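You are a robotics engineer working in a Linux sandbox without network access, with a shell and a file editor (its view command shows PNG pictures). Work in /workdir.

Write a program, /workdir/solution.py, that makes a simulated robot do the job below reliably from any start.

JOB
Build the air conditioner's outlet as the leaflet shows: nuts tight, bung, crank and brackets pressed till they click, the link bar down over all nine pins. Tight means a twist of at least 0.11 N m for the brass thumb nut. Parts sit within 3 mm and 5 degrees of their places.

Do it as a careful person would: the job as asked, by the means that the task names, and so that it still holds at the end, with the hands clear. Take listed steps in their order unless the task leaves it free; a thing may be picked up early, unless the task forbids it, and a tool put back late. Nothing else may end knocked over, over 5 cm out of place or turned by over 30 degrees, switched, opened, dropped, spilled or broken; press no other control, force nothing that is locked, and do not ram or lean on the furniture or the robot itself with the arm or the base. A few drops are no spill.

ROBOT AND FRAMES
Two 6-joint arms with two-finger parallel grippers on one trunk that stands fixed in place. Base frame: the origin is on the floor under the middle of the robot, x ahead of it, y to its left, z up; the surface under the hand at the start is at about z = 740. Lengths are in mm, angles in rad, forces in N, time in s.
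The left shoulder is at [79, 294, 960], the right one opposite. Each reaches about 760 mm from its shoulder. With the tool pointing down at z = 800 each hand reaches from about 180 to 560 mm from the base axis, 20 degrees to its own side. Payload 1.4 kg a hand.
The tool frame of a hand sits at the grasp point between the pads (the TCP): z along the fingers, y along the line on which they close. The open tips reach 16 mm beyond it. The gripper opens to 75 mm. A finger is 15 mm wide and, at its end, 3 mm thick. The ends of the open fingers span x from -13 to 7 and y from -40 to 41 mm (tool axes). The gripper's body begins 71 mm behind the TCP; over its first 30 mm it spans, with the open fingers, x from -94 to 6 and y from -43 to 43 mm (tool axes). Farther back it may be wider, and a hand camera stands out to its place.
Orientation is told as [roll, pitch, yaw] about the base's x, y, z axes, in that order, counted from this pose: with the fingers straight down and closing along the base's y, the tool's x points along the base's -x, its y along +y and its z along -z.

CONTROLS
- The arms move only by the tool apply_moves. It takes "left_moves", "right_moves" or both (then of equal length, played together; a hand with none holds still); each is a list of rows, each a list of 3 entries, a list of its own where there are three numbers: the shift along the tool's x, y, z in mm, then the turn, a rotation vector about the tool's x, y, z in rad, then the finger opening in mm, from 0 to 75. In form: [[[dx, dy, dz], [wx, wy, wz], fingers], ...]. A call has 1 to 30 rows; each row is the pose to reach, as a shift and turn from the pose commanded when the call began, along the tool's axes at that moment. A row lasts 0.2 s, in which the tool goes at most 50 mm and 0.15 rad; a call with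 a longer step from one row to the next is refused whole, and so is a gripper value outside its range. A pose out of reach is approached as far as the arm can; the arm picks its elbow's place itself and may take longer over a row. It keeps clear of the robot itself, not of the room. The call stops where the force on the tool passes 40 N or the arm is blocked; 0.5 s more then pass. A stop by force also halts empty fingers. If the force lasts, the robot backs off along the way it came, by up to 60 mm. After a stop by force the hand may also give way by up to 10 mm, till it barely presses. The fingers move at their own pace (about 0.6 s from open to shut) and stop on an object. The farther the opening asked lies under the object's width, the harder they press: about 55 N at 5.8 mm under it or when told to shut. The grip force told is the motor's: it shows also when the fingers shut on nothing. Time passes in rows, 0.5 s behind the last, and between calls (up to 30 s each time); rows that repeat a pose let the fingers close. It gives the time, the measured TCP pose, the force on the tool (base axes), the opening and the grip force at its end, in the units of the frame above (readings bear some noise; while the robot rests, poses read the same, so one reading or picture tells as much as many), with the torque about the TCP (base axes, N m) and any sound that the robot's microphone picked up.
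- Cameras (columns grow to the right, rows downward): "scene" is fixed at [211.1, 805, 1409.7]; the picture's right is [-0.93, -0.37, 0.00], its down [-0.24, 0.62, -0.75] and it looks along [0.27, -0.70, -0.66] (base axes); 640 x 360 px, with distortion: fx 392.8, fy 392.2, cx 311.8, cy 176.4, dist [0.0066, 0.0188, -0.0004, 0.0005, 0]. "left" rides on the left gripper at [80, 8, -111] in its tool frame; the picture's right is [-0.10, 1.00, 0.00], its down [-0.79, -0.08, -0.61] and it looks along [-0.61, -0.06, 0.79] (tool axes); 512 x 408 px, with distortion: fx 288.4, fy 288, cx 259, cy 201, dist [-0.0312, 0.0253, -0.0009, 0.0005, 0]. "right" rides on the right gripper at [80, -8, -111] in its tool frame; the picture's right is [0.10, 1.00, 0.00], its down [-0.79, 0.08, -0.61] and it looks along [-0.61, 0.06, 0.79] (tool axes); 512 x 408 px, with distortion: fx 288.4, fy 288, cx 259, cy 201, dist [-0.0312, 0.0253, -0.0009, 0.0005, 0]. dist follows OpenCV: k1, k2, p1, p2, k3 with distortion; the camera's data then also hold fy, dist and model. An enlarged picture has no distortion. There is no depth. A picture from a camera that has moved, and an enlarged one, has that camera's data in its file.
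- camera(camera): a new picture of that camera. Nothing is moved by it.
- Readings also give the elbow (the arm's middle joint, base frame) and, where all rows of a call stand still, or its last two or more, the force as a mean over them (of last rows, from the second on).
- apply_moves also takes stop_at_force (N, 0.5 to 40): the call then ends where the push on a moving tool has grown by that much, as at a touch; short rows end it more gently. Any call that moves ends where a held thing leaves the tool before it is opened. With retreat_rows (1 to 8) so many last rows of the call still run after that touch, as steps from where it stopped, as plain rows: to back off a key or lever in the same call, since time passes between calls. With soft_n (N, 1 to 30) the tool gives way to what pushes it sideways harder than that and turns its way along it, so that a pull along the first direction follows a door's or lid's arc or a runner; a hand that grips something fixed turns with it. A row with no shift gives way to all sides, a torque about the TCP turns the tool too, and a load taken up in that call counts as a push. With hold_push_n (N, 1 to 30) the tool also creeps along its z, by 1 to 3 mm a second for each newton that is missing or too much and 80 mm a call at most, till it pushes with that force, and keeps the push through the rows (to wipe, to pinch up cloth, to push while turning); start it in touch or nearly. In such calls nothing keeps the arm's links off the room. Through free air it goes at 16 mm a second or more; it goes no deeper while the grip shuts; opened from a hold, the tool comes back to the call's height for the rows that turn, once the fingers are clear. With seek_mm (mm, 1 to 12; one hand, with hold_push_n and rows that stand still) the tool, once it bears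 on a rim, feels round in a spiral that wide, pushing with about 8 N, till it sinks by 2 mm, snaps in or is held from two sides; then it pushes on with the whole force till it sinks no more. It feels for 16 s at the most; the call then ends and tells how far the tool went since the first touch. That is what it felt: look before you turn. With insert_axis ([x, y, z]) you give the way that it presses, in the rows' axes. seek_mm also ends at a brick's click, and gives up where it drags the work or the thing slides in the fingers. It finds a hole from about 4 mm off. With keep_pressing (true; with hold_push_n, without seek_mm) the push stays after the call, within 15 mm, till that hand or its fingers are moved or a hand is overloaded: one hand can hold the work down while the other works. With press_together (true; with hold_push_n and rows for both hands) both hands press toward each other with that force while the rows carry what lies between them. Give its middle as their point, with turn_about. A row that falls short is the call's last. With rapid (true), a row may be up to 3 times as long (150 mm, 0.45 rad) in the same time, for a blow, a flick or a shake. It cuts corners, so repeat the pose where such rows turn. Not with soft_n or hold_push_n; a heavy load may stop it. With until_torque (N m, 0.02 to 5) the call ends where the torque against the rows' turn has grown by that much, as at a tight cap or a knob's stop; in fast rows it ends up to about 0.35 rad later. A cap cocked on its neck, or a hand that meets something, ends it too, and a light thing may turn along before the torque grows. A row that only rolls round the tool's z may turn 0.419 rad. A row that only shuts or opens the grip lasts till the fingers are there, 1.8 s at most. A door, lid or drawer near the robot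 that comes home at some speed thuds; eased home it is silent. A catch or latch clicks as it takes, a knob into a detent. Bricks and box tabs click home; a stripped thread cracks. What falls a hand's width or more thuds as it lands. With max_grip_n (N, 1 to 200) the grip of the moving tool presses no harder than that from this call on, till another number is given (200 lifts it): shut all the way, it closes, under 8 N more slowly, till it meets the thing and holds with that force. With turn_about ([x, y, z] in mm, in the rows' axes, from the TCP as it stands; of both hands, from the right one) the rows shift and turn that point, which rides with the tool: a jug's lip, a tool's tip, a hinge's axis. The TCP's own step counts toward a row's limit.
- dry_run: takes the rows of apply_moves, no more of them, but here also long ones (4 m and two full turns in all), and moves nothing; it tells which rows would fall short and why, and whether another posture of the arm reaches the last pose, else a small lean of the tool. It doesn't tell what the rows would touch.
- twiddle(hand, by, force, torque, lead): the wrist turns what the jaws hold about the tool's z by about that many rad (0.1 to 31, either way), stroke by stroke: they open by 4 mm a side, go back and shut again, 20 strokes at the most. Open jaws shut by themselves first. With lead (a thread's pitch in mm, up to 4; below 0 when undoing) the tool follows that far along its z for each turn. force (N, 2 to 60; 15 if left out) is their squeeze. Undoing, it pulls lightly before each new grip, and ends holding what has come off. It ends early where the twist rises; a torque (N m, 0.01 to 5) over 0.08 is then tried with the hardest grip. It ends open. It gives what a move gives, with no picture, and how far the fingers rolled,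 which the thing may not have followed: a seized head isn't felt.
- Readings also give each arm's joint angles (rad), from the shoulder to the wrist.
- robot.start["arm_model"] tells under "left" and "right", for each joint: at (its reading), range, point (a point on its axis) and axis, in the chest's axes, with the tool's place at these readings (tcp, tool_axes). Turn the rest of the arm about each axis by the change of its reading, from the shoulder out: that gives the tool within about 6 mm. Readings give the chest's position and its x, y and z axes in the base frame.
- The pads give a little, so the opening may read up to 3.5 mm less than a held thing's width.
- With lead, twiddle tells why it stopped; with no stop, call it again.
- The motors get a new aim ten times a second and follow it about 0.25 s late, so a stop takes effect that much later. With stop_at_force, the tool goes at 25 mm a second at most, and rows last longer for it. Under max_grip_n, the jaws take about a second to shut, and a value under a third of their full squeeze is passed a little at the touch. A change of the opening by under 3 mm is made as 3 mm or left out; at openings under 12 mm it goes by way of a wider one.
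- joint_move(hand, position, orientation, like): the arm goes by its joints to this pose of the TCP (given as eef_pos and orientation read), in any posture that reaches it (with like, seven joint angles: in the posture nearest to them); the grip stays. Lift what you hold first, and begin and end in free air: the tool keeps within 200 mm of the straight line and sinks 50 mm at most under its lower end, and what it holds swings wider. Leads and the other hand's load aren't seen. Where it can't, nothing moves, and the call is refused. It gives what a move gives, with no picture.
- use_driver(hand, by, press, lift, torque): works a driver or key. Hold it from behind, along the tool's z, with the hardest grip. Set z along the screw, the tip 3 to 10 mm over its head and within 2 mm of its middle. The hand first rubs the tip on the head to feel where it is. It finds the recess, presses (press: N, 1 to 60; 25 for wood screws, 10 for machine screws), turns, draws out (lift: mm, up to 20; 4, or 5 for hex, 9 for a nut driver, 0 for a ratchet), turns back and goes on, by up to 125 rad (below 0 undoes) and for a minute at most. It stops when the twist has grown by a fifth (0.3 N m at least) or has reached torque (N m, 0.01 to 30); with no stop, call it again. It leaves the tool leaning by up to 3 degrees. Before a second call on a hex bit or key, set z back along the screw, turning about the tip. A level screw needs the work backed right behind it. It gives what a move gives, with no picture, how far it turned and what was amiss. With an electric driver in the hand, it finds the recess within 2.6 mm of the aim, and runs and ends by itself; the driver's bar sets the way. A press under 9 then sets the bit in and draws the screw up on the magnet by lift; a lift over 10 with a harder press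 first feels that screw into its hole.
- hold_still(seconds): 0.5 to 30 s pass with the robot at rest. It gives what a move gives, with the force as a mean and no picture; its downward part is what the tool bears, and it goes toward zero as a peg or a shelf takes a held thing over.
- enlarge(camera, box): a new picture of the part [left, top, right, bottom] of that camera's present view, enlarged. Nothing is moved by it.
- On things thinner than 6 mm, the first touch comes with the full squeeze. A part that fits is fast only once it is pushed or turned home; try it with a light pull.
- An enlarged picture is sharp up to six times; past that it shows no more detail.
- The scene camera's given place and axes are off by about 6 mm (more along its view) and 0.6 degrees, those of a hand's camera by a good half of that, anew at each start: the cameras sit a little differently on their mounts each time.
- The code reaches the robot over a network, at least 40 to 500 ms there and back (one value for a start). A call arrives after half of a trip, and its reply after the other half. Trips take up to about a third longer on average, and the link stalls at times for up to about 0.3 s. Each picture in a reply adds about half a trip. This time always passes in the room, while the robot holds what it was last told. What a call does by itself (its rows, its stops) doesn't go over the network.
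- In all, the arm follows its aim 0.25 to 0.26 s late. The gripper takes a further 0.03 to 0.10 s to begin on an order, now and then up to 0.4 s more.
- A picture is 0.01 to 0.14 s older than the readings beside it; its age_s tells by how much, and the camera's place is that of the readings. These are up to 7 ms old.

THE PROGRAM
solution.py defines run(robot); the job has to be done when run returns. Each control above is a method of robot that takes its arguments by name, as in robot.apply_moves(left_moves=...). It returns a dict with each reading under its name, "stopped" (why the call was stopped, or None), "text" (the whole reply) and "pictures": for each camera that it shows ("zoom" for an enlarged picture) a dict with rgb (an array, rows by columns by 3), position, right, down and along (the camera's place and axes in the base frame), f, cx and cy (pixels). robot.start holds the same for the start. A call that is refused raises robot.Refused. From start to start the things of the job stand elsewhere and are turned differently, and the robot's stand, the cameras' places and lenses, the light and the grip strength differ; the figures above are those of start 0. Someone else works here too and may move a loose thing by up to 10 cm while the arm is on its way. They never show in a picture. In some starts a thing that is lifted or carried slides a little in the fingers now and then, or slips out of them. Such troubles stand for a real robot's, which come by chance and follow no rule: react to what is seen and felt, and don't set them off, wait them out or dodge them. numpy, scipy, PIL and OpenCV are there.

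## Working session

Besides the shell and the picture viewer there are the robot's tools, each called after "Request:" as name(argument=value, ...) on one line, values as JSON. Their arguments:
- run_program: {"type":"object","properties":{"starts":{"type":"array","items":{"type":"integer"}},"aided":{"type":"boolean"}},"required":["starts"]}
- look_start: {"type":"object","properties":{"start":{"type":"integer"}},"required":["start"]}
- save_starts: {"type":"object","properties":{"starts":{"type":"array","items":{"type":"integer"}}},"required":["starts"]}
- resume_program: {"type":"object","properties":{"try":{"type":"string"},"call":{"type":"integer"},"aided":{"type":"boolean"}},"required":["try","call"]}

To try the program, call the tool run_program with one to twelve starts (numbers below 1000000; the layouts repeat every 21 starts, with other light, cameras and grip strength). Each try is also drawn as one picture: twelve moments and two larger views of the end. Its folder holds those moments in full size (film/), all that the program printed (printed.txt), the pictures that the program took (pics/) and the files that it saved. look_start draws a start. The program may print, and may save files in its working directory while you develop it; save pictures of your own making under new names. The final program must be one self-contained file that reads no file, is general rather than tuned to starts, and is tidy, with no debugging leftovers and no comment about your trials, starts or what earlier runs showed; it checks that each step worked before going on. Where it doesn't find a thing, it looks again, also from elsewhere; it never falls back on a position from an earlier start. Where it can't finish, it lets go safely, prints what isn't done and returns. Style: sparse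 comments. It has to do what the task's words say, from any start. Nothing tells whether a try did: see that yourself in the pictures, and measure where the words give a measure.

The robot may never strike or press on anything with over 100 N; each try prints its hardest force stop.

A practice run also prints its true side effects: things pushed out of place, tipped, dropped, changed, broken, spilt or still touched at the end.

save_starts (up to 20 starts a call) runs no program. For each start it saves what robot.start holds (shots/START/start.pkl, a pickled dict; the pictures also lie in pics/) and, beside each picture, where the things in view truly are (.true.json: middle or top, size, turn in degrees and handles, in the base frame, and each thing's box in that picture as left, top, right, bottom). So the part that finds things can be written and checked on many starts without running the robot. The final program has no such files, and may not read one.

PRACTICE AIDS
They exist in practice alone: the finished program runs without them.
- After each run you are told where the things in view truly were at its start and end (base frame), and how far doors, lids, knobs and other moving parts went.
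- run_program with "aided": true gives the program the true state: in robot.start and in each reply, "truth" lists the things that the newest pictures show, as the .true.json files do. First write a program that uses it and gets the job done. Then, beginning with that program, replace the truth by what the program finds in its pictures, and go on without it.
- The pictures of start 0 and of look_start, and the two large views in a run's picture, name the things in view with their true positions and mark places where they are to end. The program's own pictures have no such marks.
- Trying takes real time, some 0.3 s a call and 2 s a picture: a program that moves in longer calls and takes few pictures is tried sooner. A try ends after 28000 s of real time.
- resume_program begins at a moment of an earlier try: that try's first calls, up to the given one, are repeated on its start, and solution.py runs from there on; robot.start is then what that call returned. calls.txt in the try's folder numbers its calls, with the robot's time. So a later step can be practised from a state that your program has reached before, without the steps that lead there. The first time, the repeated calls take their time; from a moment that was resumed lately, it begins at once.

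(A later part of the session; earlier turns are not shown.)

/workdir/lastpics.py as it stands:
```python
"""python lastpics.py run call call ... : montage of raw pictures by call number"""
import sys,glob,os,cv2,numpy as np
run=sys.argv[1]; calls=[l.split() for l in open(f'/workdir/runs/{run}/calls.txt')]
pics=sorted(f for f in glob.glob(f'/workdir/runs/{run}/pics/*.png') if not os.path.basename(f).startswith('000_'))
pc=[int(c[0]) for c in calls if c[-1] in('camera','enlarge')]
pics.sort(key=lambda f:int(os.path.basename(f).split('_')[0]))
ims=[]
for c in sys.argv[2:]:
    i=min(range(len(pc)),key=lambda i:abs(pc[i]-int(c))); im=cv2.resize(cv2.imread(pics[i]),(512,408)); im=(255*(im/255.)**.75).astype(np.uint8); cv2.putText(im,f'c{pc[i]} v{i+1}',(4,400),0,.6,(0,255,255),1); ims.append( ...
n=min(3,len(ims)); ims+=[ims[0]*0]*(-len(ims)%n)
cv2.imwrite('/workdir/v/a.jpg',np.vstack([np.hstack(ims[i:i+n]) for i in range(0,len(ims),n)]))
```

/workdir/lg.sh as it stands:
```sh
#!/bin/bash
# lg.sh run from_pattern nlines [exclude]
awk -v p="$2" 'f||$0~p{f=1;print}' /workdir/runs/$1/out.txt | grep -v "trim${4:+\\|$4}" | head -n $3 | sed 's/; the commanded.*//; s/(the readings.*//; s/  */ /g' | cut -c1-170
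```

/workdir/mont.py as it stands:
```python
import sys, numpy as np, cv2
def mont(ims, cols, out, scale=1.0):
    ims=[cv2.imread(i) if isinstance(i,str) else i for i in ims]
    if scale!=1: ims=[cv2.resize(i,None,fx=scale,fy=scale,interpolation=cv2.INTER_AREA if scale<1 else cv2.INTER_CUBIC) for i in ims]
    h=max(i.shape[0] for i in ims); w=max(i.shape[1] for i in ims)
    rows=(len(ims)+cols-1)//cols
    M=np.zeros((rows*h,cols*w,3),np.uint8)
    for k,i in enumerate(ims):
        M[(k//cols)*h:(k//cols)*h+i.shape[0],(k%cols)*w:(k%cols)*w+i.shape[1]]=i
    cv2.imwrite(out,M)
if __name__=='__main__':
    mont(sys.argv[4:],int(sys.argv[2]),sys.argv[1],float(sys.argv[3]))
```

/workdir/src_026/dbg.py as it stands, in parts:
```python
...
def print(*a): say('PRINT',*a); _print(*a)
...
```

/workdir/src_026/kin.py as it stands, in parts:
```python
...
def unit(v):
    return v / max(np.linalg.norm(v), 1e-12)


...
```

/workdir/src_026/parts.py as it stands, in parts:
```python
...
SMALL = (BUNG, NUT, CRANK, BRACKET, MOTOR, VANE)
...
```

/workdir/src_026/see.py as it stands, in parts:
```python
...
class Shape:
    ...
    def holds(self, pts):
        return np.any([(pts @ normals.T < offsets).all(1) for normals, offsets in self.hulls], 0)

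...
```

```bash
cd /workdir && sed -n 60,190p src/parts.py
```

```text
def nut_shape():
    return Shape([rod(6.3, 0, 4.75), turned([(9.92, 4.75), (9.92, 13.05), (9.2, 14)])], [level(circle(2.8, 16), 14)], step=1)


def bar_shape():
    blocks = [block(x - 11.7, x + 11.7, -6.9, 6.9, 4.9, 10.6) for x in (-111.5, -31.5, 48.5)]
    return Shape([block(-180, 180, -7, 7, 0, 4.9, 3.5)] + blocks,
                 [level(circle(2.93, 16, (x, 0)), 4.9) for x in BAR_HOLES])


def louvre_shape():
    y = np.linspace(1, -1, 9)
    section = np.vstack([np.column_stack([21 * y, 1.1 + 7.5 * (1 - y * y)]), [[-21, 0], [21, 0]]])
    return Shape([moved(ACROSS, slab(section, -186, 186)), block(186, 203, -5, 5, 0, 6), block(-203, -186, -5, 5, 0, 6)])


def rack_shape():
    return Shape([block(-150, 150, -62, 62, 0, 7.5)] + [block(x - 2.5, x + 2.5, -60, 60, 7.5, 18) for x in (-120, 120)],
                 step=4)


def vane_block_shape():
    return Shape([block(-150, 150, -45, 45, 0, 15)], [level(circle(4.4, 16, p), 15) for p in VANE_NESTS], step=3)


def parts_block_shape():
    holes = [circle(5.5, 16, (-115, 25)), circle(14.8, 24, MOTOR_HOLE)]
    holes += [oblong(104.5, 125.5, y - 4.5, y + 4.5) for y in (-25, 25)]
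    return Shape([block(-150, 150, -52, 52, 0, 15, 2.5), rod(2.4, 15, 25, (-115, -25))],
                 [level(h, 15) for h in holes], step=3, well=level(holes[1], 15))


def finger_solids(opening):
    """Each finger as tip, middle and root, in the tool's axes."""
    solids = []
    for side in (1, -1):
        def ring(z, x0, x1, y0, y1):
            return level(oblong(x0, x1, *sorted(side * (opening / 2 + 0.14 + y) for y in (y0, y1))), z)
        knee, middle = ring(-11.4, -26.2, 6.8, 0, 7.5), ring(-33, -49.1, 7.3, 2.6, 16)
        solids += [[knee, ring(15, -6.3, 7, 0, 2.7), ring(16, -3.1, 5.6, 0, 2.4)], [middle, knee],
                   [ring(-54, -84, 7.5, 4, 25), middle]]
    return solids


def gripper_solids(opening):
    reach = max(opening / 2 + 28, 44)
    return finger_solids(opening) + [block(-96, 8, -reach, reach, -72, -52), block(-96, 8, -46, 46, -92, -72)]


def leaflet_shape():
    return Shape([moved(rot_x(-29 * DEG), block(-210, 210, 0, 1, 0, 297))], step=8)


BEAM = Shape([block(-80, 165, y, y + 43, 793, 853) for y in range(-430, 430, 43)], step=500)
MAT, DARK, PALE, WOOD, BRASS, ORANGE, RED, BLUE = range(1, 9)


class Kind:
    """A sort of thing. ups are the directions in it that can point up when it is at rest, turn is the
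    angle after which it looks the same (0: round), and blur and scale_blur tell how far one
    picture's fit may be off (mm and degrees; share of the distance)."""

    def __init__(self, name, shape, colour, count=1, ups=((0, 0, 1),), turn=360, dark=0,
                 blur=(0.1, 0.1, 0.1, 0.7, 0.7, 0.5), scale_blur=0.006):
        self.name, self.shape, self.colour, self.count, self.turn = name, shape, colour, count, turn
        self.blur, self.scale_blur, self.dark = vec(*blur), scale_blur, dark
        self.low, self.high = shape.corners.min(0), shape.corners.max(0)
        self.middle, self.radius = (self.low + self.high) / 2, np.linalg.norm(self.high - self.low) / 2
        self.rests = [self.set_down(pose(R=Rotation.align_vectors([UP], [unit(vec(*up))])[0].as_matrix())) for up in ups]
        self.leanings = [self.set_down(turn(a * DEG) @ pose(R=rest[:3, :3]))
                         for rest in self.rests for turn in (rot_x, rot_y) for a in (-25, 25)]

    def set_down(self, R):
        """The pose with that turn in which it rests over the origin."""
        return shift(*-apply(R, self.middle)[:2], -apply(R, self.shape.corners)[:, 2].min()) @ R


LARGE = dict(blur=(0.12, 0.12, 0.12, 0.06, 0.06, 0.03), scale_blur=0.001)
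LONG = dict(blur=(0.1, 0.1, 0.1, 0.15, 0.15, 0.03), scale_blur=0.001)
ROUGH = dict(blur=(0.5, 0.5, 0.5, 0.2, 0.2, 0.2))
ANY_WAY = ((0, 0, 1), (1, 0, 0), (0, 0, -1))
BASE = Kind('base', base_shape(), PALE, **LARGE)
LEAFLET = Kind('leaflet', leaflet_shape(), PALE, blur=(3, 3, 3, 1, 1, 1), scale_blur=0.02)
RACK = Kind('rack', rack_shape(), WOOD, turn=180, **ROUGH)
VANE_BLOCK = Kind('vane block', vane_block_shape(), WOOD, turn=180, blur=(0.2, 0.2, 0.2, 0.1, 0.1, 0.1), scale_blur=0.003)
PARTS_BLOCK = Kind('parts block', parts_block_shape(), WOOD, **ROUGH)
BAR = Kind('link bar', bar_shape(), BLUE, **LONG)
LOUVRE = Kind('louvre', louvre_shape(), PALE, turn=180, **LONG)
BUNG = Kind('bung', bung_shape(), RED, ups=ANY_WAY, turn=0)
MOTOR = Kind('motor', motor_shape(), PALE)
NUT = Kind('nut', nut_shape(), BRASS, 2, ANY_WAY, turn=0)
CRANK = Kind('crank', crank_shape(), ORANGE,
             ups=[(0, 0, 1)] + [(math.sin(a * DEG), math.cos(a * DEG), 0) for a in (96, -96, 60, -60, 30, -30, 0)] +
             [(0, -0.89, 0.46), (0, 0.42, -0.89)])
VANE = Kind('vane', vane_shape(), DARK, 8, ((0, 0, 1), (0.98, 0.13, -0.15), (-0.98, 0.13, -0.15)), dark=1)
BRACKET = Kind('bracket', bracket_shape(), PALE, 2, ANY_WAY + ((0, 1, 0),), turn=180)
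SMALL = (BUNG, NUT, CRANK, BRACKET, MOTOR, VANE)
CLICKING = (BUNG, CRANK, BRACKET)
KINDS = SMALL + (BASE, LEAFLET, RACK, VANE_BLOCK, PARTS_BLOCK, BAR, LOUVRE)
BOARDS = {BASE: 4.2, RACK: 7.5, VANE_BLOCK: 15.0, PARTS_BLOCK: 15.0}
# Places in a board at which parts rest at another height: x, y, radius and that height.
HOLLOWS = {BASE: [(x, RAIL_Y, 12, RAIL_TOP) for x in VANE_X] + [(x, RAIL_Y, 6, 28.3) for x in STUD_X] +
                 [(MOTOR_X, RAIL_Y, 12, 28.0), (*DRAIN, 5, 9.5)] + [(x, y, 10, 7.5) for x, y in SOCKETS],
           VANE_BLOCK: [(x, y, 6, 5.0) for x, y in VANE_NESTS],
           PARTS_BLOCK: [(-115, 25, 7, 7.5), (*MOTOR_HOLE, 15, 4.0), (115, 25, 10, 4.7), (115, -25, 10, 4.7)]}


class Thing:
    def __init__(self, kind, T=None, seat=None):
        self.kind, self.T, self.seat, self.worth = kind, T, seat, 0.0
        self.held = self.lodged = self.fast = False

    def middle(self):
        return apply(self.T, self.kind.middle)


# The leaflet's steps: the part, its places on the base, and how far it goes in from the first touch.
STEPS = ((BUNG, [shift(*DRAIN, 5.6)], 7.5),
         (MOTOR, [shift(MOTOR_X, RAIL_Y, 3.9)], 15.8),
         (NUT, [shift(x, RAIL_Y, 23.3) for x in STUD_X], 14.6),
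         (CRANK, [shift(MOTOR_X, RAIL_Y, 25.6)], 9.3),
         (VANE, [shift(x, RAIL_Y, 5) for x in VANE_X[3::-1]], 10.0),
         (VANE, [shift(x, RAIL_Y, 5) for x in VANE_X[:3:-1]], 10.0),
         (BAR, [shift(-13.5, RAIL_Y + 17, 60.8)], 11.2),
         (BRACKET, [shift(x, y, 4.7) for x, y in SOCKETS], 10.3),
         (LOUVRE, [shift(0, SOCKETS[0][1], 26.9)], 12.8))
Task = collections.namedtuple('Task', 'kind seat entry')
TASKS = [Task(kind, seat, entry) for kind, seats, entry in STEPS for seat in seats]
```

```bash
cd /workdir && ./lg.sh 026_start59 'FIT nut' 400 'trim\|    ! \|turn' | grep -n -B3 -A22 "FIT nut" | tail -n 45 | cut -c1-190; python lastpics.py 2>/dev/null | head -0; ls runs/026_start59 | head -3
```

```text
6- 423 c202 v84 see nut 0.94/83 s4 [-0. -2.3 0.1 -0.8 0.2 0.2] 
7- 426 c204 v85 see nut 0.98/91 s1 [-0.1 -0.3 0.5 -0.5 0.1 0.1] 
8- 429 c206 v86 see nut 0.94/126 s2 [ 0.1 -0.9 0.3 -0.5 -0.1 0.2] 
9- 436 c211 v87 held nut 0.97/88 s1 [ 1.3 -0. -1.7 -0.3 0.4 -0.2] 
10- 436 c211 picked inhand [ 0.7 -0.1 -0.8 -0.4 0.4 -0.2]
11- 436 c211 place w 17.4 49.8
12- 442 c214 v88 see base 0.97/201 s1 [-0. 0.6 0.3 0.2 -0. -0.2] 
13- 442 c215 v89 see base 0.88/183 s3 [-0.1 0. 0.3 0.2 -0. 0. ] 
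14- 442 c215 v89 held nut 0.98/44 s0 [ 0. -0. -0.2 0.1 -0. -0.1] 
15- 442 c215 at [ 0.2 -0.9 39.7] [-0. 0.1 0.6] F [3.2 2.3 0.1]
16- 446 c217 v90 see base 0.85/157 s8 [-1.4 1.4 -0.4 0.1 0.1 0.2] 
17- 446 c217 v90 held nut 0.97/55 s0 [ 0. 0. 0. 0. 0.1 -0.1] 
18- 446 c217 at [ 1.1 -0.3 19.1] [-0.2 -0.2 0.1] F [-4. -3.2 -0.2]
19- 449 c219 v91 see base 0.86/148 s1 [ 0.1 0.1 0. 0.1 -0. 0. ] 
20- 449 c219 v91 held nut 0.98/55 s0 [ 0.1 -0. -0.1 0. 0.1 -0. ] 
21- 449 c219 at [ 0.5 0.4 17.9] [-0.2 -0. 0.1] F [-0.6 -1. 0.5]
22- 449 c219 misfit [ 0.7 17.9]
23- 452 c221 v92 see base 0.85/122 s0 [ 0.7 0.3 -0.6 -0.1 -0.2 -0.2] 
--
115- 845 c391 measure nut [132.1 13. 24.4] [ 0. -0.5 0. ] ray [ 9. -0.1 4.4] base [555.8 93.3] -90.0
116- 864 c401 v135 see base 0.94/172 s1 [-1.1 -0.7 -0. 0.1 0.1 0. ] 
117- 864 c401 FITTED nut base [555.1 92.5 739.8] y-90 t0
118: 864 c401 FIT nut [184. 13. 23.3] cpu104
119- 870 c404 v136 see base 0.84/78 s1 [-0. -0.1 -0.3 0. 0.1 -0.1] 
120- 870 c405 v137 see nut 0.89/97 s1 [ 0.9 0.3 0.7 -0.3 0.4 0.1] 
121- 870 c405 examine nut True [ 671.4 -121.2 740.2] y0 t0 w1.45
122- 870 c405 carry nut right w19.8 cost5.4 from [ 665.1 -124.8 760.2] y-150 t40 to [563.1 -86.5 783. ] y135 t40 base
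123- 874 c407 v138 see nut 0.00/0 s0 [ 0. 0. 0. 0. -0. 0.] BAD
124- 877 c409 v139 see nut 0.06/85 s2 [ 0.2 0.9 1. 0.1 -0.2 0.1] BAD
125- 877 c409 PRINT again: the nut does not lie as it did
126- 881 c412 v140 see base 0.86/77 s1 [ 0.5 -0.3 0.4 0.1 -0. -0.1] 
127- 881 c412 forget nut [ 671.4 -121.4 740.2] y0 t0
128- 881 c412 forget nut [ 671.4 -121.4 740.2] y0 t0
129- 881 c412 PRINT again: the nut is not where it seemed to be
130- 884 c415 v142 see nut 0.96/94 s0 [ 0.9 0.4 -0. -0.1 0.5 -0. ] 
131- 884 c415 examine nut True [717.1 -82. 740. ] y-0 t0 w1.50
132- 884 c415 shortfall 0
133- 884 c415 pull nut 15 ('right', '[708.7 -78.9 769.4] y90 t40', array([-50., 0., 0.]))
134- 894 c419 v143 see nut 0.92/82 s2 [ 1.4 0.8 -0.2 0.5 0.2 0. ] 
135- 913 c426 v144 see base 0.93/75 s2 [-1.4 0.4 0.1 0.1 0.2 0.1] 
136- 913 c426 forget nut [668.1 -81.5 740. ] y-0 t0
137- 913 c426 forget nut [668.1 -81.5 740. ] y-0 t0
138- 913 c426 PRINT again: the nut is not where it seemed to be
139- 917 c429 v146 see nut 0.71/87 s0 [ 0.5 0.2 0.6 0.4 -0.4 0. ] 
140- 917 c429 examine nut True [711.4 -76.2 750.1] y-133 t90 w1.32
calls.txt
film
film.png
```

```bash
cd /workdir && grep -v "trim" runs/026_start59/out.txt | sed -n '/c419/,/SKIPPED/p' | cut -c1-170 | head -90; D=runs/026_start59; python mont.py v/a.jpg 4 0.7 $D/v137.jpg $D/v142.jpg $D/v143.jpg $D/v146.jpg $D/v148.jpg $D/v149.jpg $D/v150.jpg $D/v152.jpg
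```

```text
 894 c419     v143 see nut 0.92/82 s2 [ 1.4  0.8 -0.2  0.5  0.2  0. ] 
 898 c420     ! r F [ 0.3 -0.3  1. ] M [0.0, 0.03, 0.02] z772.4 w 0.0
 900 c421     ! r F [-11.2  -3.6   2.9] M [0.0, -0.07, 0.03] z767.5 w 0.0
 905 c422     ! r F [ 2.   0.9 -0.8] M [-0.02, 0.05, 0.02] z760.7 w 0.0
 907 c423     ! r F [ 3.4  2.9 -1.8] M [-0.03, -0.03, -0.03] z789.5 w 0.0
 913 c426     v144 see base 0.93/75 s2 [-1.4  0.4  0.1  0.1  0.2  0.1] 
 913 c426   forget nut [668.1 -81.5 740. ] y-0 t0
 913 c426   forget nut [668.1 -81.5 740. ] y-0 t0
 913 c426 PRINT again: the nut is not where it seemed to be
 917 c429     v146 see nut 0.71/87 s0 [ 0.5  0.2  0.6  0.4 -0.4  0. ] 
 917 c429   examine nut True [711.4 -76.2 750.1] y-133 t90 w1.32
 917 c429  carry nut right w19.8 cost13.1 from [694.9 -83.2 761.6] y-132 t47 to [ 496.  -214.   775.6] y90 t35 table
 931 c432     v147 see nut 0.53/70 s0 [ 0.3  0.3 -0.   0.1  0.1  0.2] 
 934 c434     v148 see nut 0.50/74 s1 [-0.1  0.4  0.   0.2 -0.5  0.3] 
 937 c436     v149 see nut 0.39/100 s3 [-1.  -0.7  1.  -0.1  0.1 -0.1] BAD
 943 c440     v150 held nut 0.43/71 s2 [-0.9 -0.2 -0.9  0.  -1.2  0.2] BAD
 943 c440  picked inhand [ 0.8  0.  -0.1  0.1  0.2 -0.1]
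 943 c440  place w 17.8 49.7
 952 c443     v151 held nut 0.53/57 s1 [-0.8 -0.1 -0.8  0.  -1.2  0.1] 
 952 c443      at [-0.1 -2.2 23.9] [-1.4  0.1 -0.1] F [ 0.  -0.4  0.1]
 955 c445     v152 held nut 0.52/56 s0 [-0.  -0.  -0.   0.1 -0.1  0.2] 
 955 c445      at [ 0.1 -0.6  7.6] [-0.7  0.4 -0.1] F [-0.5  1.1  1.5]
 958 c446  placed F [ 0.  -0.9  1.3]
 958 c446    release w 17.4
 969 c451     v153 see base 0.99/112 s4 [ 1.3 -2.  -1.  -0.2 -0.1 -0.1] 
 969 c451     v153 see parts block 1.00/117 s1 [-0.2 -0.3  1.  -0.  -0.  -0.2] 
 969 c452     v154 see nut 0.53/88 s0 [-0.1 -0.1  1.1  0.1  0.  -0. ] BAD
 969 c452   examine nut False [ 495.8 -202.4  755. ] y-0 t0 w1.24
 974 c454     v155 see base 0.97/102 s0 [ 0.5 -0.1  0.2  0.  -0.1  0. ] 
 974 c454     v155 see parts block 1.00/113 s1 [-0.3  0.2  0.8 -0.  -0.  -0.1] 
 974 c455     v156 see nut 0.75/77 s1 [-2.3  0.8  2.  -7.5 -1.  -0.9] 
 974 c455   examine nut True [ 489.8 -193.9  765.8] y101 t80 w1.00
 981 c457     v157 see base 0.92/96 s2 [ 0.7 -1.3 -0.7 -0.1 -0.1 -0.1] 
 981 c457     v157 see parts block 0.97/166 s0 [-0.  -0.2  0.5  0.  -0.  -0.1] 
 981 c458     v158 see nut 0.35/100 s3 [ 1.3 -2.1 -0.3  0.5  0.6  0.4] BAD
 981 c458     v158 see nut 0.55/95 s0 [ 0.   0.   1.2 -0.1  0.   0. ] BAD
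 981 c458   examine nut False [ 495.6 -202.2  755. ] y-0 t0 w1.26
 989 c460     v159 see parts block 0.86/154 s2 [ 0.7  0.4  1.  -0.2 -0.2  0. ] 
 989 c461     v160 see nut 0.65/79 s1 [-0.2  0.4  1.2 -1.4 -0.2 -0.2] 
 989 c461   examine nut True [ 493.8 -193.8  765.1] y97 t89 w1.20
 989 c461  carry nut right w19.8 cost6.5 from [ 497.2 -212.1  774.2] y-79 t49 to [ 568.1 -101.   781.6] y90 t40 base
1001 c464     v161 see nut 0.40/73 s4 [-1.5 -1.6 -1.2 -0.2  0.3  0.2] BAD
1001 c464 PRINT again: the nut does not lie as it did
1008 c467     v162 see base 0.99/113 s1 [ 0.  -0.6 -0.4 -0.1 -0.1  0. ] 
1008 c467     v162 see parts block 1.00/116 s1 [-0.3 -0.3  0.7  0.  -0.1 -0.1] 
1008 c468     v163 see nut 0.53/88 s0 [ 0.3  0.1  0.   0.1 -0.3 -0. ] BAD
1008 c468   examine nut False [ 495.9 -202.4  755. ] y-0 t0 w1.24
1013 c470     v164 see base 0.97/102 s0 [ 0.8  0.1  0.5  0.1 -0.1 -0. ] 
1013 c470     v164 see parts block 1.00/113 s1 [-0.3  0.1  0.6 -0.  -0.1 -0.1] 
1013 c471     v165 see nut 0.81/76 s2 [-1.7  0.8  1.2 -8.5 -2.7 -3.6] 
1013 c471   examine nut True [ 490.7 -194.1  764.7] y107 t80 w1.00
1020 c473     v166 see base 0.93/94 s1 [ 0.2 -1.1 -0.8 -0.1 -0.  -0. ] 
1020 c473     v166 see parts block 0.94/167 s1 [-0.  -0.4  0.7  0.  -0.  -0. ] 
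1020 c474     v167 see nut 0.35/100 s3 [ 0.8 -1.7  0.3 -0.2  1.2  0.7] BAD
1020 c474     v167 see nut 0.50/95 s0 [ 0.4  0.7  0.6 -0.2  0.2  0. ] BAD
1020 c474   examine nut False [ 495.7 -202.4  755. ] y-0 t0 w1.23
1028 c476     v168 see parts block 0.87/153 s1 [ 0.4  0.4  0.1 -0.2 -0.1  0. ] 
1028 c477     v169 see nut 0.60/76 s0 [ 0.3 -0.5 -1.1 -0.4  1.9 -0.2] 
1028 c477   examine nut True [ 493.8 -193.   764.5] y164 t79 w1.00
1028 c477  carry nut right w19.8 cost5.1 from [ 496.6 -211.2  775.3] y-81 t49 to [568.1 -99.4 783. ] y90 t30 base
1039 c480     v170 see nut 0.25/76 s4 [-1.7 -1.4 -0.3 -0.5  0.9 -0.2] BAD
1039 c480 PRINT again: the nut does not lie as it did
1046 c483     v171 see base 0.98/114 s1 [ 0.5 -1.1 -0.9 -0.1 -0.  -0.1] 
1046 c483     v171 see parts block 1.00/116 s1 [-0.3 -0.2  0.6  0.  -0.1 -0.1] 
1046 c484     v172 see nut 0.56/88 s0 [ 0.4  0.2  0.3 -0.  -0.3 -0. ] 
1046 c484   examine nut True [ 496.2 -202.3  755. ] y0 t0 w1.26
1046 c484  carry nut right w19.8 cost3.4 from [ 498.8 -206.8  776.2] y120 t20 to [564.4 -88.6 784.1] y-45 t20 base
1053 c486     v173 see nut 0.39/73 s3 [-1.3 -1.1 -0.  -0.4  0.5  0. ] BAD
1053 c486 PRINT again: the nut does not lie as it did
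1058 c488     v174 see base 0.99/107 s1 [ 0.1 -0.4 -0.4 -0.1 -0.1  0.1] 
1058 c488     v174 see parts block 1.00/118 s1 [-0.3 -0.4  1.  -0.  -0.1 -0.1] 
1058 c489     v175 see nut 0.55/89 s0 [ 0.4  0.2  0.3  0.1 -0.1 -0. ] BAD
1058 c489   examine nut False [ 495.8 -202.5  755. ] y-0 t0 w1.24
1063 c491     v176 see base 0.96/103 s0 [ 0.9 -0.2  0.2  0.  -0.1 -0. ] 
1063 c491     v176 see parts block 1.00/113 s0 [-0.4 -0.   0.7 -0.  -0.  -0. ] 
1063 c492     v177 see nut 0.76/76 s1 [-1.3  0.6  0.9 -7.2 -0.5 -1.8] 
1063 c492   examine nut True [ 490.7 -194.2  765. ] y99 t80 w1.00
1070 c494     v178 see base 0.93/93 s1 [ 0.2 -1.  -0.8 -0.1 -0.  -0. ] 
1070 c494     v178 see parts block 0.96/168 s0 [-0.  -0.5  0.6  0.  -0.   0. ] 
1070 c495     v179 see nut 0.35/100 s4 [ 1.  -1.2 -0.6  0.8  0.8  0.7] BAD
1070 c495     v179 see nut 0.54/95 s0 [ 0.3  0.6  0.3 -0.1  0.3 -0. ] BAD
1070 c495   examine nut False [ 495.8 -202.4  755. ] y-0 t0 w1.27
1077 c497     v180 see parts block 0.87/152 s5 [ 1.9 -1.2  1.1 -0.1 -0.3 -0.2] 
1077 c498     v181 see nut 0.63/75 s0 [ 0.4 -0.6 -1.2 -0.1 -0.1  0.2] 
1077 c498   examine nut True [ 494.4 -194.1  764. ] y167 t79 w1.00
1077 c498  carry nut right w19.8 cost5.9 from [ 497.1 -212.3  774.9] y-81 t49 to [568.1 -99.5 782.9] y90 t30 base
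1089 c501     v182 see nut 0.31/73 s4 [-2.  -0.4 -0.1 -0.5 -0.9  0.1] BAD
1089 c501 PRINT again: the nut does not lie as it did
1095 c504     v183 see base 0.98/112 s1 [ 0.  -0.5 -0.7 -0.1 -0.1  0.1] 
1095 c504     v183 see parts block 1.00/117 s0 [-0.2 -0.1  0.5 -0.  -0.1 -0. ] 
```

View /workdir/v/a.jpg

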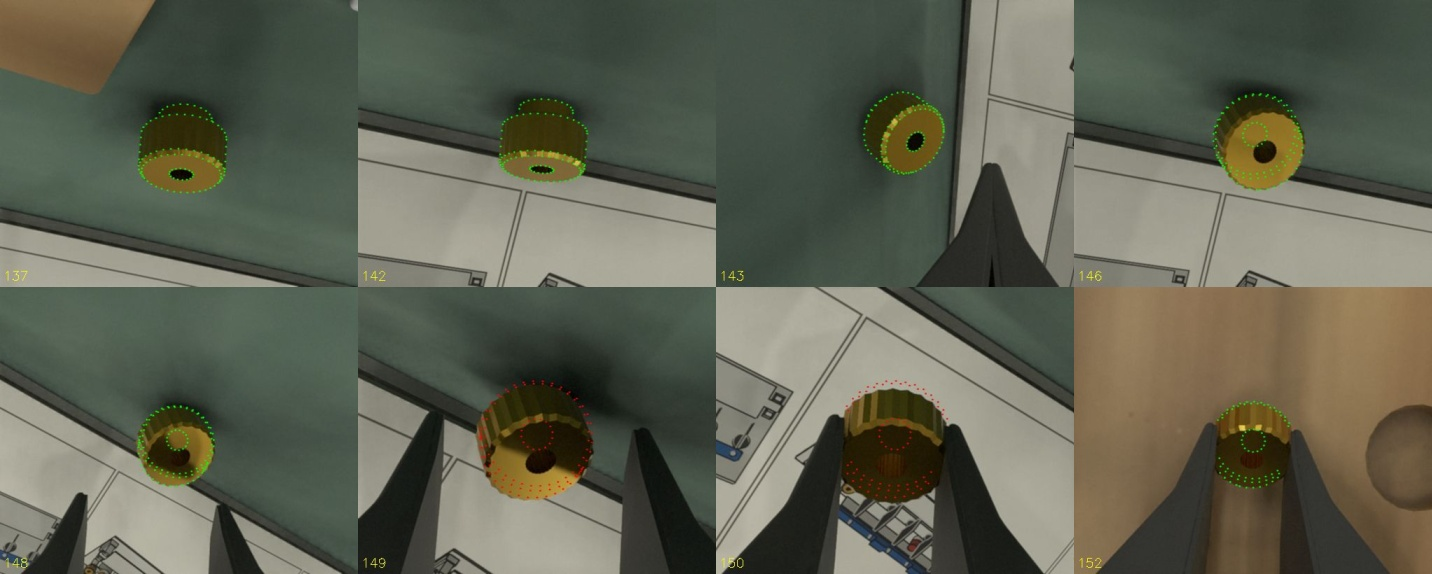

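```bash
cd /workdir && D=runs/026_start59; python mont.py v/b.jpg 4 0.7 $D/v154.jpg $D/v156.jpg $D/v158.jpg $D/v160.jpg $D/v161.jpg $D/v169.jpg $D/v173.jpg $D/v153.jpg; sed -n 1,60p src/parts.py
```

```text
# ---------------------------------------------------------------- what the things look like

ACROSS = rot_z(math.pi / 2) @ rot_x(math.pi / 2)
RAIL_Y, RAIL_TOP = 13.0, 15.0
VANE_X = [-185.0 + 40 * i for i in range(8)]
STUD_X = (132.0, 184.0)
MOTOR_X = 158.0
DRAIN = (-20.0, 42.0)
SOCKETS = ((-195.0, -39.0), (195.0, -39.0))
MOTOR_HOLE = (45.0, 0.0)
BAR_HOLES = [-171.5 + 40 * i for i in range(8)] + [171.5]
VANE_NESTS = [(x, y) for x in (-120, -40, 40, 120) for y in (-22, 22)]


def base_shape():
    solids = [block(-205, 205, -63, 63.3, 3.9, 4.2), block(-205, 111.9, 2, 24, 4.2, RAIL_TOP),
              block(-205, 111.7, 60.2, 63.35, 4.2, 22.4), rod(9.1, 4.2, 13.1, DRAIN)]
    holes = [level(circle(4.3, 16, (x, RAIL_Y)), RAIL_TOP) for x in VANE_X] + [level(circle(5.2, 20, DRAIN), 13.1)]
    for x, y in SOCKETS:
        solids.append(block(x - 9, x + 9, y - 15.9, y + 15.9, 4.2, 15, 2))
        holes.append(level(oblong(x - 4.3, x + 4.3, y - 10.3, y + 10.3), 15))
    for x in STUD_X:
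        solids += [rod(5.9, 4.2, 22, (x, RAIL_Y)), turned([(2.55, 22), (2.55, 37), (2.0, 37.9)], (x, RAIL_Y))]
    return Shape(solids, holes, 2.5)


def vane_shape():
    blade = np.array([[21.3, 12.1], [21.3, 55.6], [1.9, 55.6], [-22.8, 43.7], [-24.85, 39.5], [-24.85, 19.2],
                      [-19.9, 12.1]])
    return Shape([turned([(2.7, 0), (3.88, 1.3), (3.88, 9.85)]), rod(9, 9.85, 11.85), moved(ACROSS, slab(blade, -1.24, 1.24)),
                  rod(4.6, 52.4, 55.8, (0, 17)), turned([(2.18, 55.8), (2.18, 64.1), (0.5, 67)], (0, 17))], step=1.2)


def crank_shape():
    return Shape([rod(6.5, 0, 35), block(-4.7, 4.7, 0, 21.6, 29.2, 34.99, 4),
                  turned([(2.2, 35), (2.2, 43), (0.6, 46)], (0, 17))], step=1)


def bracket_shape():
    tenon = [level(oblong(d - 4, 4 - d, d - 10, 10 - d), z) for d, z in ((1.35, 0), (0, 1.3), (0, 10.25))]
    prongs = [[level(oblong(d - 5.9, 5.9 - d, y + d - 4.8, y + 4.8 - d), z) for d, z in ((0, 22.2), (0, 32.9), (2.1, 35))]
              for y in (10.2, -10.2)]
    return Shape([tenon, block(-5.9, 5.9, -15, 15, 10.25, 22.2)] + prongs, step=1)


def motor_shape():
    round_end, square_end = oblong(-33, 33, -7, 7, 6), oblong(-33, 33, -7, 7, 3.5)
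    plate = np.vstack([round_end[:5], square_end[5:15], round_end[15:]])
    return Shape([turned([(13.3, 0), (14.1, 1.1), (14.1, 19.4)]), slab(plate, 19.0, 19.4),
                  turned([(2.41, 19.4), (2.41, 30.6), (1.9, 31.1)])],
                 [level(circle(3.17, 16, (x, 0)), 19.4) for x in (-26, 26)], step=1)


def bung_shape():
    return Shape([turned([(3.9, 0), (4.95, 1.1), (4.95, 7.5)]), turned([(8.5, 7.5), (8.5, 17.6), (7.5, 18.6)])], step=1)


def nut_shape():
```

View /workdir/v/b.jpg

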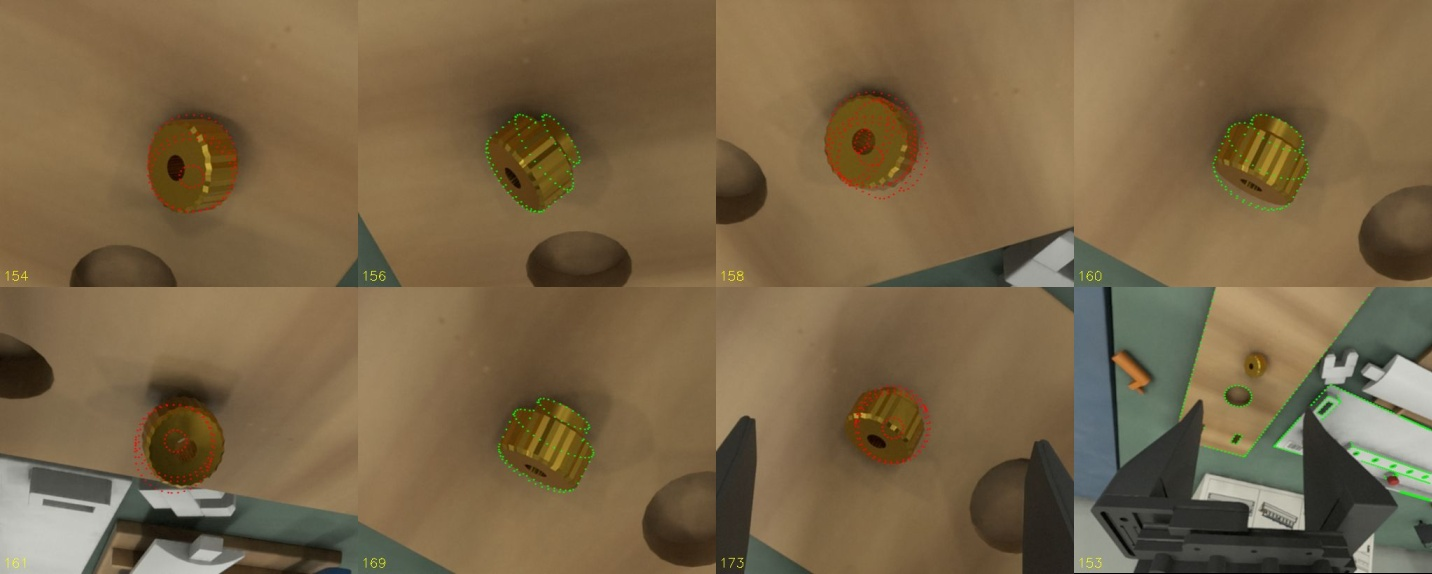

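```bash
cd /workdir && cat > t_rest.py <<'E'
from dev import *
from scipy.spatial import ConvexHull
rng=np.random.default_rng(0)
for k in SMALL:
    P=rng.uniform(k.low,k.high,(400000,3)); com=P[k.shape.holds(P)].mean(0)
    C=k.shape.corners; dirs=rng.standard_normal((3000,3)); dirs/=np.linalg.norm(dirs,axis=1)[:,None]
    h=lambda u:(-(C-com)@u.T).max(0)
    step=.1
    for it in range(300):
        cand=dirs+step*rng.standard_normal(dirs.shape)*.3; cand/=np.linalg.norm(cand,axis=1)[:,None]
        b=h(cand)<h(dirs); dirs[b]=cand[b]; step*=.99
    if not k.turn: dirs=np.column_stack([np.hypot(*dirs[:,:2].T),0*dirs[:,0],dirs[:,2]])
    elif k.turn==180: dirs[:,:2]=np.abs(dirs[:,:2])
    groups=[]
    for d in dirs:
        for g in groups:
            if g[0]@d>.985: g.append(d); break
        else: groups.append([d])
    print(k.name,com.round(1))
    for g in sorted(groups,key=lambda g:-len(g)):
        u=unit(np.mean(g,0)); ups=np.array([r[2,:3] for r in k.rests])
        if len(g)>12: print('   %.2f'%(len(g)/3000),u.round(2),'nearest known %.0f deg'%np.degrees(np.arccos(min(1,(ups@u).max()))))
E
python t_rest.py
```

```text
bung [ 0.  -0.  11.3]
   0.53 [1. 0. 0.] nearest known 0 deg
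   0.26 [0.88 0.   0.48] nearest known 29 deg
   0.19 [ 0.  0. -1.] nearest known 0 deg
   0.03 [0. 0. 1.] nearest known 0 deg
nut [ 0.  -0.   8.1]
   0.37 [1. 0. 0.] nearest known 0 deg
   0.27 [ 0.01  0.   -1.  ] nearest known 0 deg
   0.25 [0.8 0.  0.6] nearest known 37 deg
   0.10 [0. 0. 1.] nearest known 0 deg
   0.01 [ 0.28  0.   -0.96] nearest known 16 deg
crank [-0.   2.4 20.3]
   0.14 [ 1.   -0.09  0.  ] nearest known 1 deg
   0.14 [-1.   -0.09  0.  ] nearest known 1 deg
   0.06 [ 0.91  0.41 -0.  ] nearest known 6 deg
   0.05 [-0.94  0.35 -0.  ] nearest known 10 deg
   0.05 [-0.64  0.76 -0.  ] nearest known 10 deg
   0.04 [0.15 0.99 0.  ] nearest known 8 deg
   0.04 [-0.88 -0.44  0.2 ] nearest known 24 deg
   0.04 [ 0.22 -0.87  0.45] nearest known 13 deg
   0.03 [ 0.88 -0.43  0.19] nearest known 22 deg
   0.03 [ 0.62  0.78 -0.  ] nearest known 8 deg
   0.03 [-0.39  0.92  0.  ] nearest known 7 deg
   0.03 [-0.64 -0.69  0.35] nearest known 39 deg
   0.03 [-0.12 -0.88  0.46] nearest known 7 deg
   0.03 [ 0.99  0.16 -0.01] nearest known 15 deg
   0.02 [-0.82  0.57 -0.  ] nearest known 4 deg
   0.02 [ 0. -0.  1.] nearest known 0 deg
   0.02 [-0.12  0.99 -0.  ] nearest known 7 deg
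   0.02 [ 0.78  0.62 -0.01] nearest known 9 deg
   0.02 [ 0.72 -0.62  0.31] nearest known 39 deg
   0.02 [0.41 0.91 0.  ] nearest known 6 deg
   0.02 [ 0.5  -0.77  0.39] nearest known 30 deg
   0.02 [-0.99  0.11 -0.02] nearest known 12 deg
   0.01 [-0.37 -0.82  0.43] nearest known 22 deg
   0.01 [-0.95 -0.29  0.11] nearest known 13 deg
   0.01 [ 0.96 -0.27  0.1 ] nearest known 11 deg
   0.01 [-0.79  0.31 -0.53] nearest known 33 deg
   0.01 [-0.09  0.43 -0.9 ] nearest known 5 deg
   0.01 [ 0.07  0.43 -0.9 ] nearest known 4 deg
   0.00 [-0.97  0.07 -0.24] nearest known 17 deg
bracket [-0.  -0.  18.1]
   0.50 [1.   0.01 0.01] nearest known 1 deg
   0.15 [0.01 1.   0.  ] nearest known 0 deg
   0.04 [ 0.01  0.   -1.  ] nearest known 1 deg
   0.04 [ 0.95  0.   -0.33] nearest known 19 deg
   0.03 [ 0.82  0.   -0.57] nearest known 35 deg
   0.03 [0.96 0.27 0.01] nearest known 15 deg
   0.03 [0.   0.88 0.47] nearest known 28 deg
   0.03 [0.97 0.02 0.22] nearest known 13 deg
   0.03 [0.93 0.06 0.36] nearest known 21 deg
   0.02 [0. 0. 1.] nearest known 0 deg
   0.02 [0.74 0.67 0.  ] nearest known 42 deg
   0.02 [0.89 0.45 0.  ] nearest known 27 deg
   0.01 [ 0.55  0.   -0.83] nearest known 34 deg
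   0.01 [0.78 0.   0.63] nearest known 39 deg
   0.01 [0.47 0.88 0.  ] nearest known 28 deg
   0.01 [0.   0.97 0.25] nearest known 14 deg
   0.01 [ 0.    0.93 -0.36] nearest known 21 deg
motor [-0.   0.  10.1]
   0.27 [ 0. -0.  1.] nearest known 0 deg
   0.09 [-0.18  0.98  0.  ] nearest known 90 deg
   0.09 [-0.18 -0.98  0.  ] nearest known 90 deg
   0.09 [ 0.15  0.99 -0.  ] nearest known 90 deg
   0.08 [ 0.17 -0.99  0.  ] nearest known 90 deg
   0.05 [-0.12  0.68 -0.72] nearest known 136 deg
   0.05 [-0.12 -0.68 -0.72] nearest known 136 deg
   0.05 [ 0.11  0.68 -0.72] nearest known 136 deg
   0.05 [ 0.11 -0.68 -0.72] nearest known 136 deg
   0.01 [ 0.34 -0.07 -0.94] nearest known 159 deg
   0.01 [-0.24  0.02  0.97] nearest known 14 deg
   0.01 [-0.27  0.44 -0.85] nearest known 149 deg
   0.01 [0.23 0.08 0.97] nearest known 14 deg
   0.01 [-0.31 -0.13  0.94] nearest known 20 deg
   0.01 [0.52 0.68 0.52] nearest known 59 deg
   0.01 [-0.35  0.09 -0.93] nearest known 159 deg
   0.01 [-0.36  0.92  0.15] nearest known 81 deg
   0.01 [-0.51  0.76  0.39] nearest known 67 deg
   0.01 [ 0.26 -0.45 -0.86] nearest known 149 deg
   0.01 [ 0.52 -0.71  0.47] nearest known 62 deg
   0.01 [-0.28 -0.44 -0.86] nearest known 149 deg
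   0.01 [ 0.27  0.4  -0.88] nearest known 151 deg
   0.01 [ 0.36 -0.08  0.93] nearest known 22 deg
   0.01 [-0.51 -0.76  0.41] nearest known 66 deg
   0.00 [ 0.34  0.09 -0.94] nearest known 159 deg
   0.00 [-0.39  0.15  0.91] nearest known 25 deg
   0.00 [0.34 0.93 0.15] nearest known 81 deg
vane [ 0.   0.7 29.6]
   0.22 [ 0.98  0.13 -0.14] nearest known 0 deg
   0.21 [-0.98  0.14 -0.14] nearest known 1 deg
   0.07 [ 0.95 -0.32  0.03] nearest known 28 deg
   0.07 [-0.94 -0.33  0.03] nearest known 29 deg
   0.05 [-0.99 -0.11 -0.06] nearest known 15 deg
   0.05 [ 0.99 -0.12 -0.05] nearest known 16 deg
   0.03 [0.93 0.35 0.08] nearest known 18 deg
   0.02 [-0.93  0.36  0.08] nearest known 19 deg
   0.02 [-0.72 -0.69  0.02] nearest known 52 deg
   0.01 [ 0.63 -0.78  0.01] nearest known 59 deg
   0.01 [-0.75  0.32 -0.58] nearest known 31 deg
   0.01 [-0.06 -1.    0.01] nearest known 90 deg
   0.01 [ 0.75  0.32 -0.58] nearest known 30 deg
   0.01 [-0.86 -0.37  0.34] nearest known 42 deg
   0.01 [ 0.81 -0.59  0.02] nearest known 45 deg
   0.01 [-0.38 -0.92  0.  ] nearest known 75 deg
   0.01 [-0.91  0.21 -0.37] nearest known 14 deg
   0.01 [ 0.89  0.23 -0.39] nearest known 16 deg
   0.01 [ 0.42 -0.91  0.  ] nearest known 73 deg
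   0.01 [-0.01  0.51 -0.86] nearest known 78 deg
   0.01 [-0.84  0.4   0.36] nearest known 35 deg
   0.01 [-0.52  0.42 -0.74] nearest known 47 deg
   0.01 [ 0.51  0.43 -0.75] nearest known 48 deg
   0.01 [ 0.18 -0.98  0.  ] nearest known 87 deg
   0.01 [ 0.76 -0.38  0.52] nearest known 52 deg
   0.01 [-0.84 -0.54  0.03] nearest known 42 deg
   0.01 [0.68 0.44 0.58] nearest known 50 deg
   0.01 [0.8  0.59 0.  ] nearest known 30 deg
   0.00 [-0.    0.57  0.82] nearest known 35 deg
   0.00 [ 0.87 -0.37  0.32] nearest known 40 deg
   0.00 [0. 1. 0.] nearest known 82 deg
```

```bash
cd /workdir && grep -n "PRINT\|stopped\|FIT \|carry\|pull\|haul\|shortfall" runs/026_start62/out.txt | cut -c1-200 | head -60
```

```text
50:  91 c51  shortfall 0
51:  91 c51  shortfall 0
52:  91 c51  shortfall 0
53:  91 c51  shortfall 0
54:  91 c51 FIT bung [-20.   42.    5.6] cpu62
58: 126 c54  carry bung right w17.0 cost22.9 from [ 613.8 -226.5  762.2] y157 t25 to [492.  -57.8 766.7] y-90 t20 table
80: 196 c79  carry bung left w17.0 cost14.6 from [491.5 -46.5 761.5] y90 t50 to [496.   74.4 768.3] y-90 t30 table
102: 251 c103  carry bung left w17.0 cost5.4 from [496.1  72.2 771.3] y60 t20 to [566.5 114.5 772.5] y179 t20 base
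145: 301 c139 FIT motor [158.   13.    3.9] cpu108
150: 314 c144  carry motor right w28.1 cost3.5 from [ 471.8 -312.   763.1] y74 t20 to [539.1 -67.6 766.9] y-100 t20 base
182: 356 c167 FIT nut [132.   13.   23.3] cpu116
186: 366 c171  carry nut right w19.8 cost3.9 from [ 373.3 -244.9  758.2] y90 t10 to [538.  -38.3 781.3] y90 t10 base
324: 758 c347     ! r F [-1.  -0.1  0. ] M [0.17, 0.03, 0.02] z783.3 w 18.2 stopped in row 10 (right hand): the torque grew by the amount asked; the commanded pose is now the measured one
334: 784 c362     ! r F [-6.3 -1.9  0.4] M [0.0, -0.07, -0.11] z784.1 w 18.0 stopped in row 5 (right hand): the torque grew by the amount asked; the commanded pose is now the measured one
344: 809 c377     ! r F [-6.2 -2.3  0.8] M [0.09, -0.04, -0.03] z783.2 w 19.0 stopped in row 2 (right hand): the torque grew by the amount asked; the commanded pose is now the measured one
346: 814 c380     ! r F [-9.4 -3.1  0.3] M [0.11, 0.02, -0.05] z783.2 w 18.5 stopped in row 4 (right hand): the torque grew by the amount asked; the commanded pose is now the measured one
350: 817 c383 FIT nut [184.   13.   23.3] cpu133
355: 822 c387  carry nut right w19.8 cost2.8 from [ 319.8 -116.2  762.2] y-60 t0 to [527.4 -91.4 785.6] y-48 t0 base
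362: 848 c401 PRINT again: the fingers did not close on the nut
368: 855 c405  carry nut right w19.8 cost3.4 from [ 319.7 -114.7  758.2] y-30 t10 to [528.5 -94.1 781.4] y102 t10 base
374: 872 c413     ! r F [-4.1  3.3 16.9] M [-0.18, 0.35, -0.13] z772.3 w 33.8 stopped in row 3 (right hand): the force on the tool passed its limit at 44 N (the readings are from after the stop); the 
375: 872 c413 PRINT again: the arm was stopped
382: 887 c421  carry nut right w19.8 cost3.6 from [ 320.3 -114.7  762.5] y-60 t0 to [528.  -92.5 785.5] y-48 t0 base
388: 911 c433     ! r F [-0.6  1.2  3.4] M [-0.03, 0.03, 0.0] z772.4 w 0.0 stopped in row 1 (right hand): the force on the tool passed its limit at 40 N (the readings are from after the stop); the com
390: 915 c435 PRINT again: the fingers did not close on the nut
396: 922 c439  carry nut right w19.8 cost3.8 from [ 318.4 -113.7  757.8] y150 t20 to [528.5 -96.1 781. ] y-92 t20 base
402: 935 c447     ! r F [-1.2  1.5 18.2] M [-0.22, 0.26, -0.07] z771.7 w 34.0 stopped in row 4 (right hand): the force on the tool passed its limit at 43 N (the readings are from after the stop); the 
403: 935 c447 PRINT again: the arm was stopped
410: 951 c455  carry nut right w19.8 cost4.2 from [ 316.1 -112.5  761.4] y-30 t20 to [525.2 -89.4 784.3] y-47 t20 base
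417: 980 c469 PRINT again: the fingers did not close on the nut
421: 989 c473  carry nut right w19.8 cost4.2 from [ 320.3 -113.7  758.2] y-60 t10 to [529.2 -94.6 781.3] y103 t10 base
529:1288 c599     ! r F [-2.7 -0.1 -0.1] M [-0.04, 0.04, -0.04] z782.4 w 18.0 stopped in row 25 (right hand): the torque grew by the amount asked; the commanded pose is now the measured one
539:1319 c613     ! r F [-4.1 -2.   0.1] M [-0.08, -0.02, 0.03] z781.7 w 18.0 stopped in row 13 (right hand): the torque grew by the amount asked; the commanded pose is now the measured one
541:1325 c616     ! r F [ 0.3 -0.3 -0.5] M [0.01, -0.03, -0.03] z781.8 w 17.5 stopped in row 6 (right hand): the torque grew by the amount asked; the commanded pose is now the measured one
547:1339 c622 FIT crank [158.   13.   25.6] cpu167
559:1350 c628  carry crank right w12.9 cost17.8 from [253.4 -26.5 759.3] y125 t2 to [ 348.4 -259.8  759. ] y84 t0 table
579:1405 c652  carry crank right w28.1 cost13.0 from [ 336.3 -285.1  759.1] y-90 t45 to [ 346.5 -279.3  779.8] y120 t45 table
600:1452 c676  carry crank right w13.0 cost3.6 from [ 330.7 -272.   777.1] y-149 t20 to [528.8 -68.7 802.5] y165 t20 base
643:1501 c712 FIT vane [-65.  13.   5.] cpu197
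663:1549 c730 PRINT again: the vane is not where it seemed to be
673:1564 c736  carry vane left w2.5 cost3.5 from [401.6 367.  793.1] y-180 t20 to [577.1 151.9 792.9] y165 t20 base
705:1604 c760 FIT vane [-105.   13.    5.] cpu231
710:1614 c764  carry vane left w2.5 cost3.6 from [301.6 509.9 786.1] y-178 t20 to [582.3 191.  790.9] y165 t20 base
742:1652 c788 FIT vane [-145.   13.    5.] cpu239
752:1668 c796  carry vane left w2.5 cost4.9 from [293.7 320.7 788.1] y174 t20 to [597.  229.1 792.8] y165 t20 base
784:1708 c821 FIT vane [-185.   13.    5.] cpu249
788:1716 c825  carry vane left w2.5 cost4.8 from [609.2 487.3 782.5] y-180 t30 to [597.2 271.3 787.1] y165 t30 base
820:1756 c850 FIT vane [95. 13.  5.] cpu258
825:1766 c854  carry vane left w2.5 cost7.9 from [416.5 483.6 794.6] y165 t0 to [412.6 406.4 799.6] y-60 t0 vane block
854:1824 c880  carry vane left w2.5 cost4.1 from [408.5 414.9 794.6] y120 t30 to [539.8  -3.  794.1] y165 t30 base
890:1865 c906 FIT vane [55. 13.  5.] cpu285
894:1875 c910  carry vane left w46.5 cost11.4 from [676.1 423.4 781. ] y168 t45 to [567.2 369.  786.2] y120 t45 vane block
921:1924 c936  carry vane left w2.5 cost4.1 from [565.3 361.5 794.5] y-150 t30 to [548.9  32.7 794.1] y165 t30 base
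953:1959 c959 FIT vane [15. 13.  5.] cpu301
965:1988 c971  shortfall 0
966:1988 c971  pull vane 6 ('left', '[654.5 310.5 766.3] y-75 t25', array([-25. ,  43.3,   0. ]))
981:2018 c983  shortfall 0
982:2018 c983  pull vane 0 None
983:2018 c983 PRINT again: no grip reaches the vane and its place
991:2035 c990  shortfall 0
```

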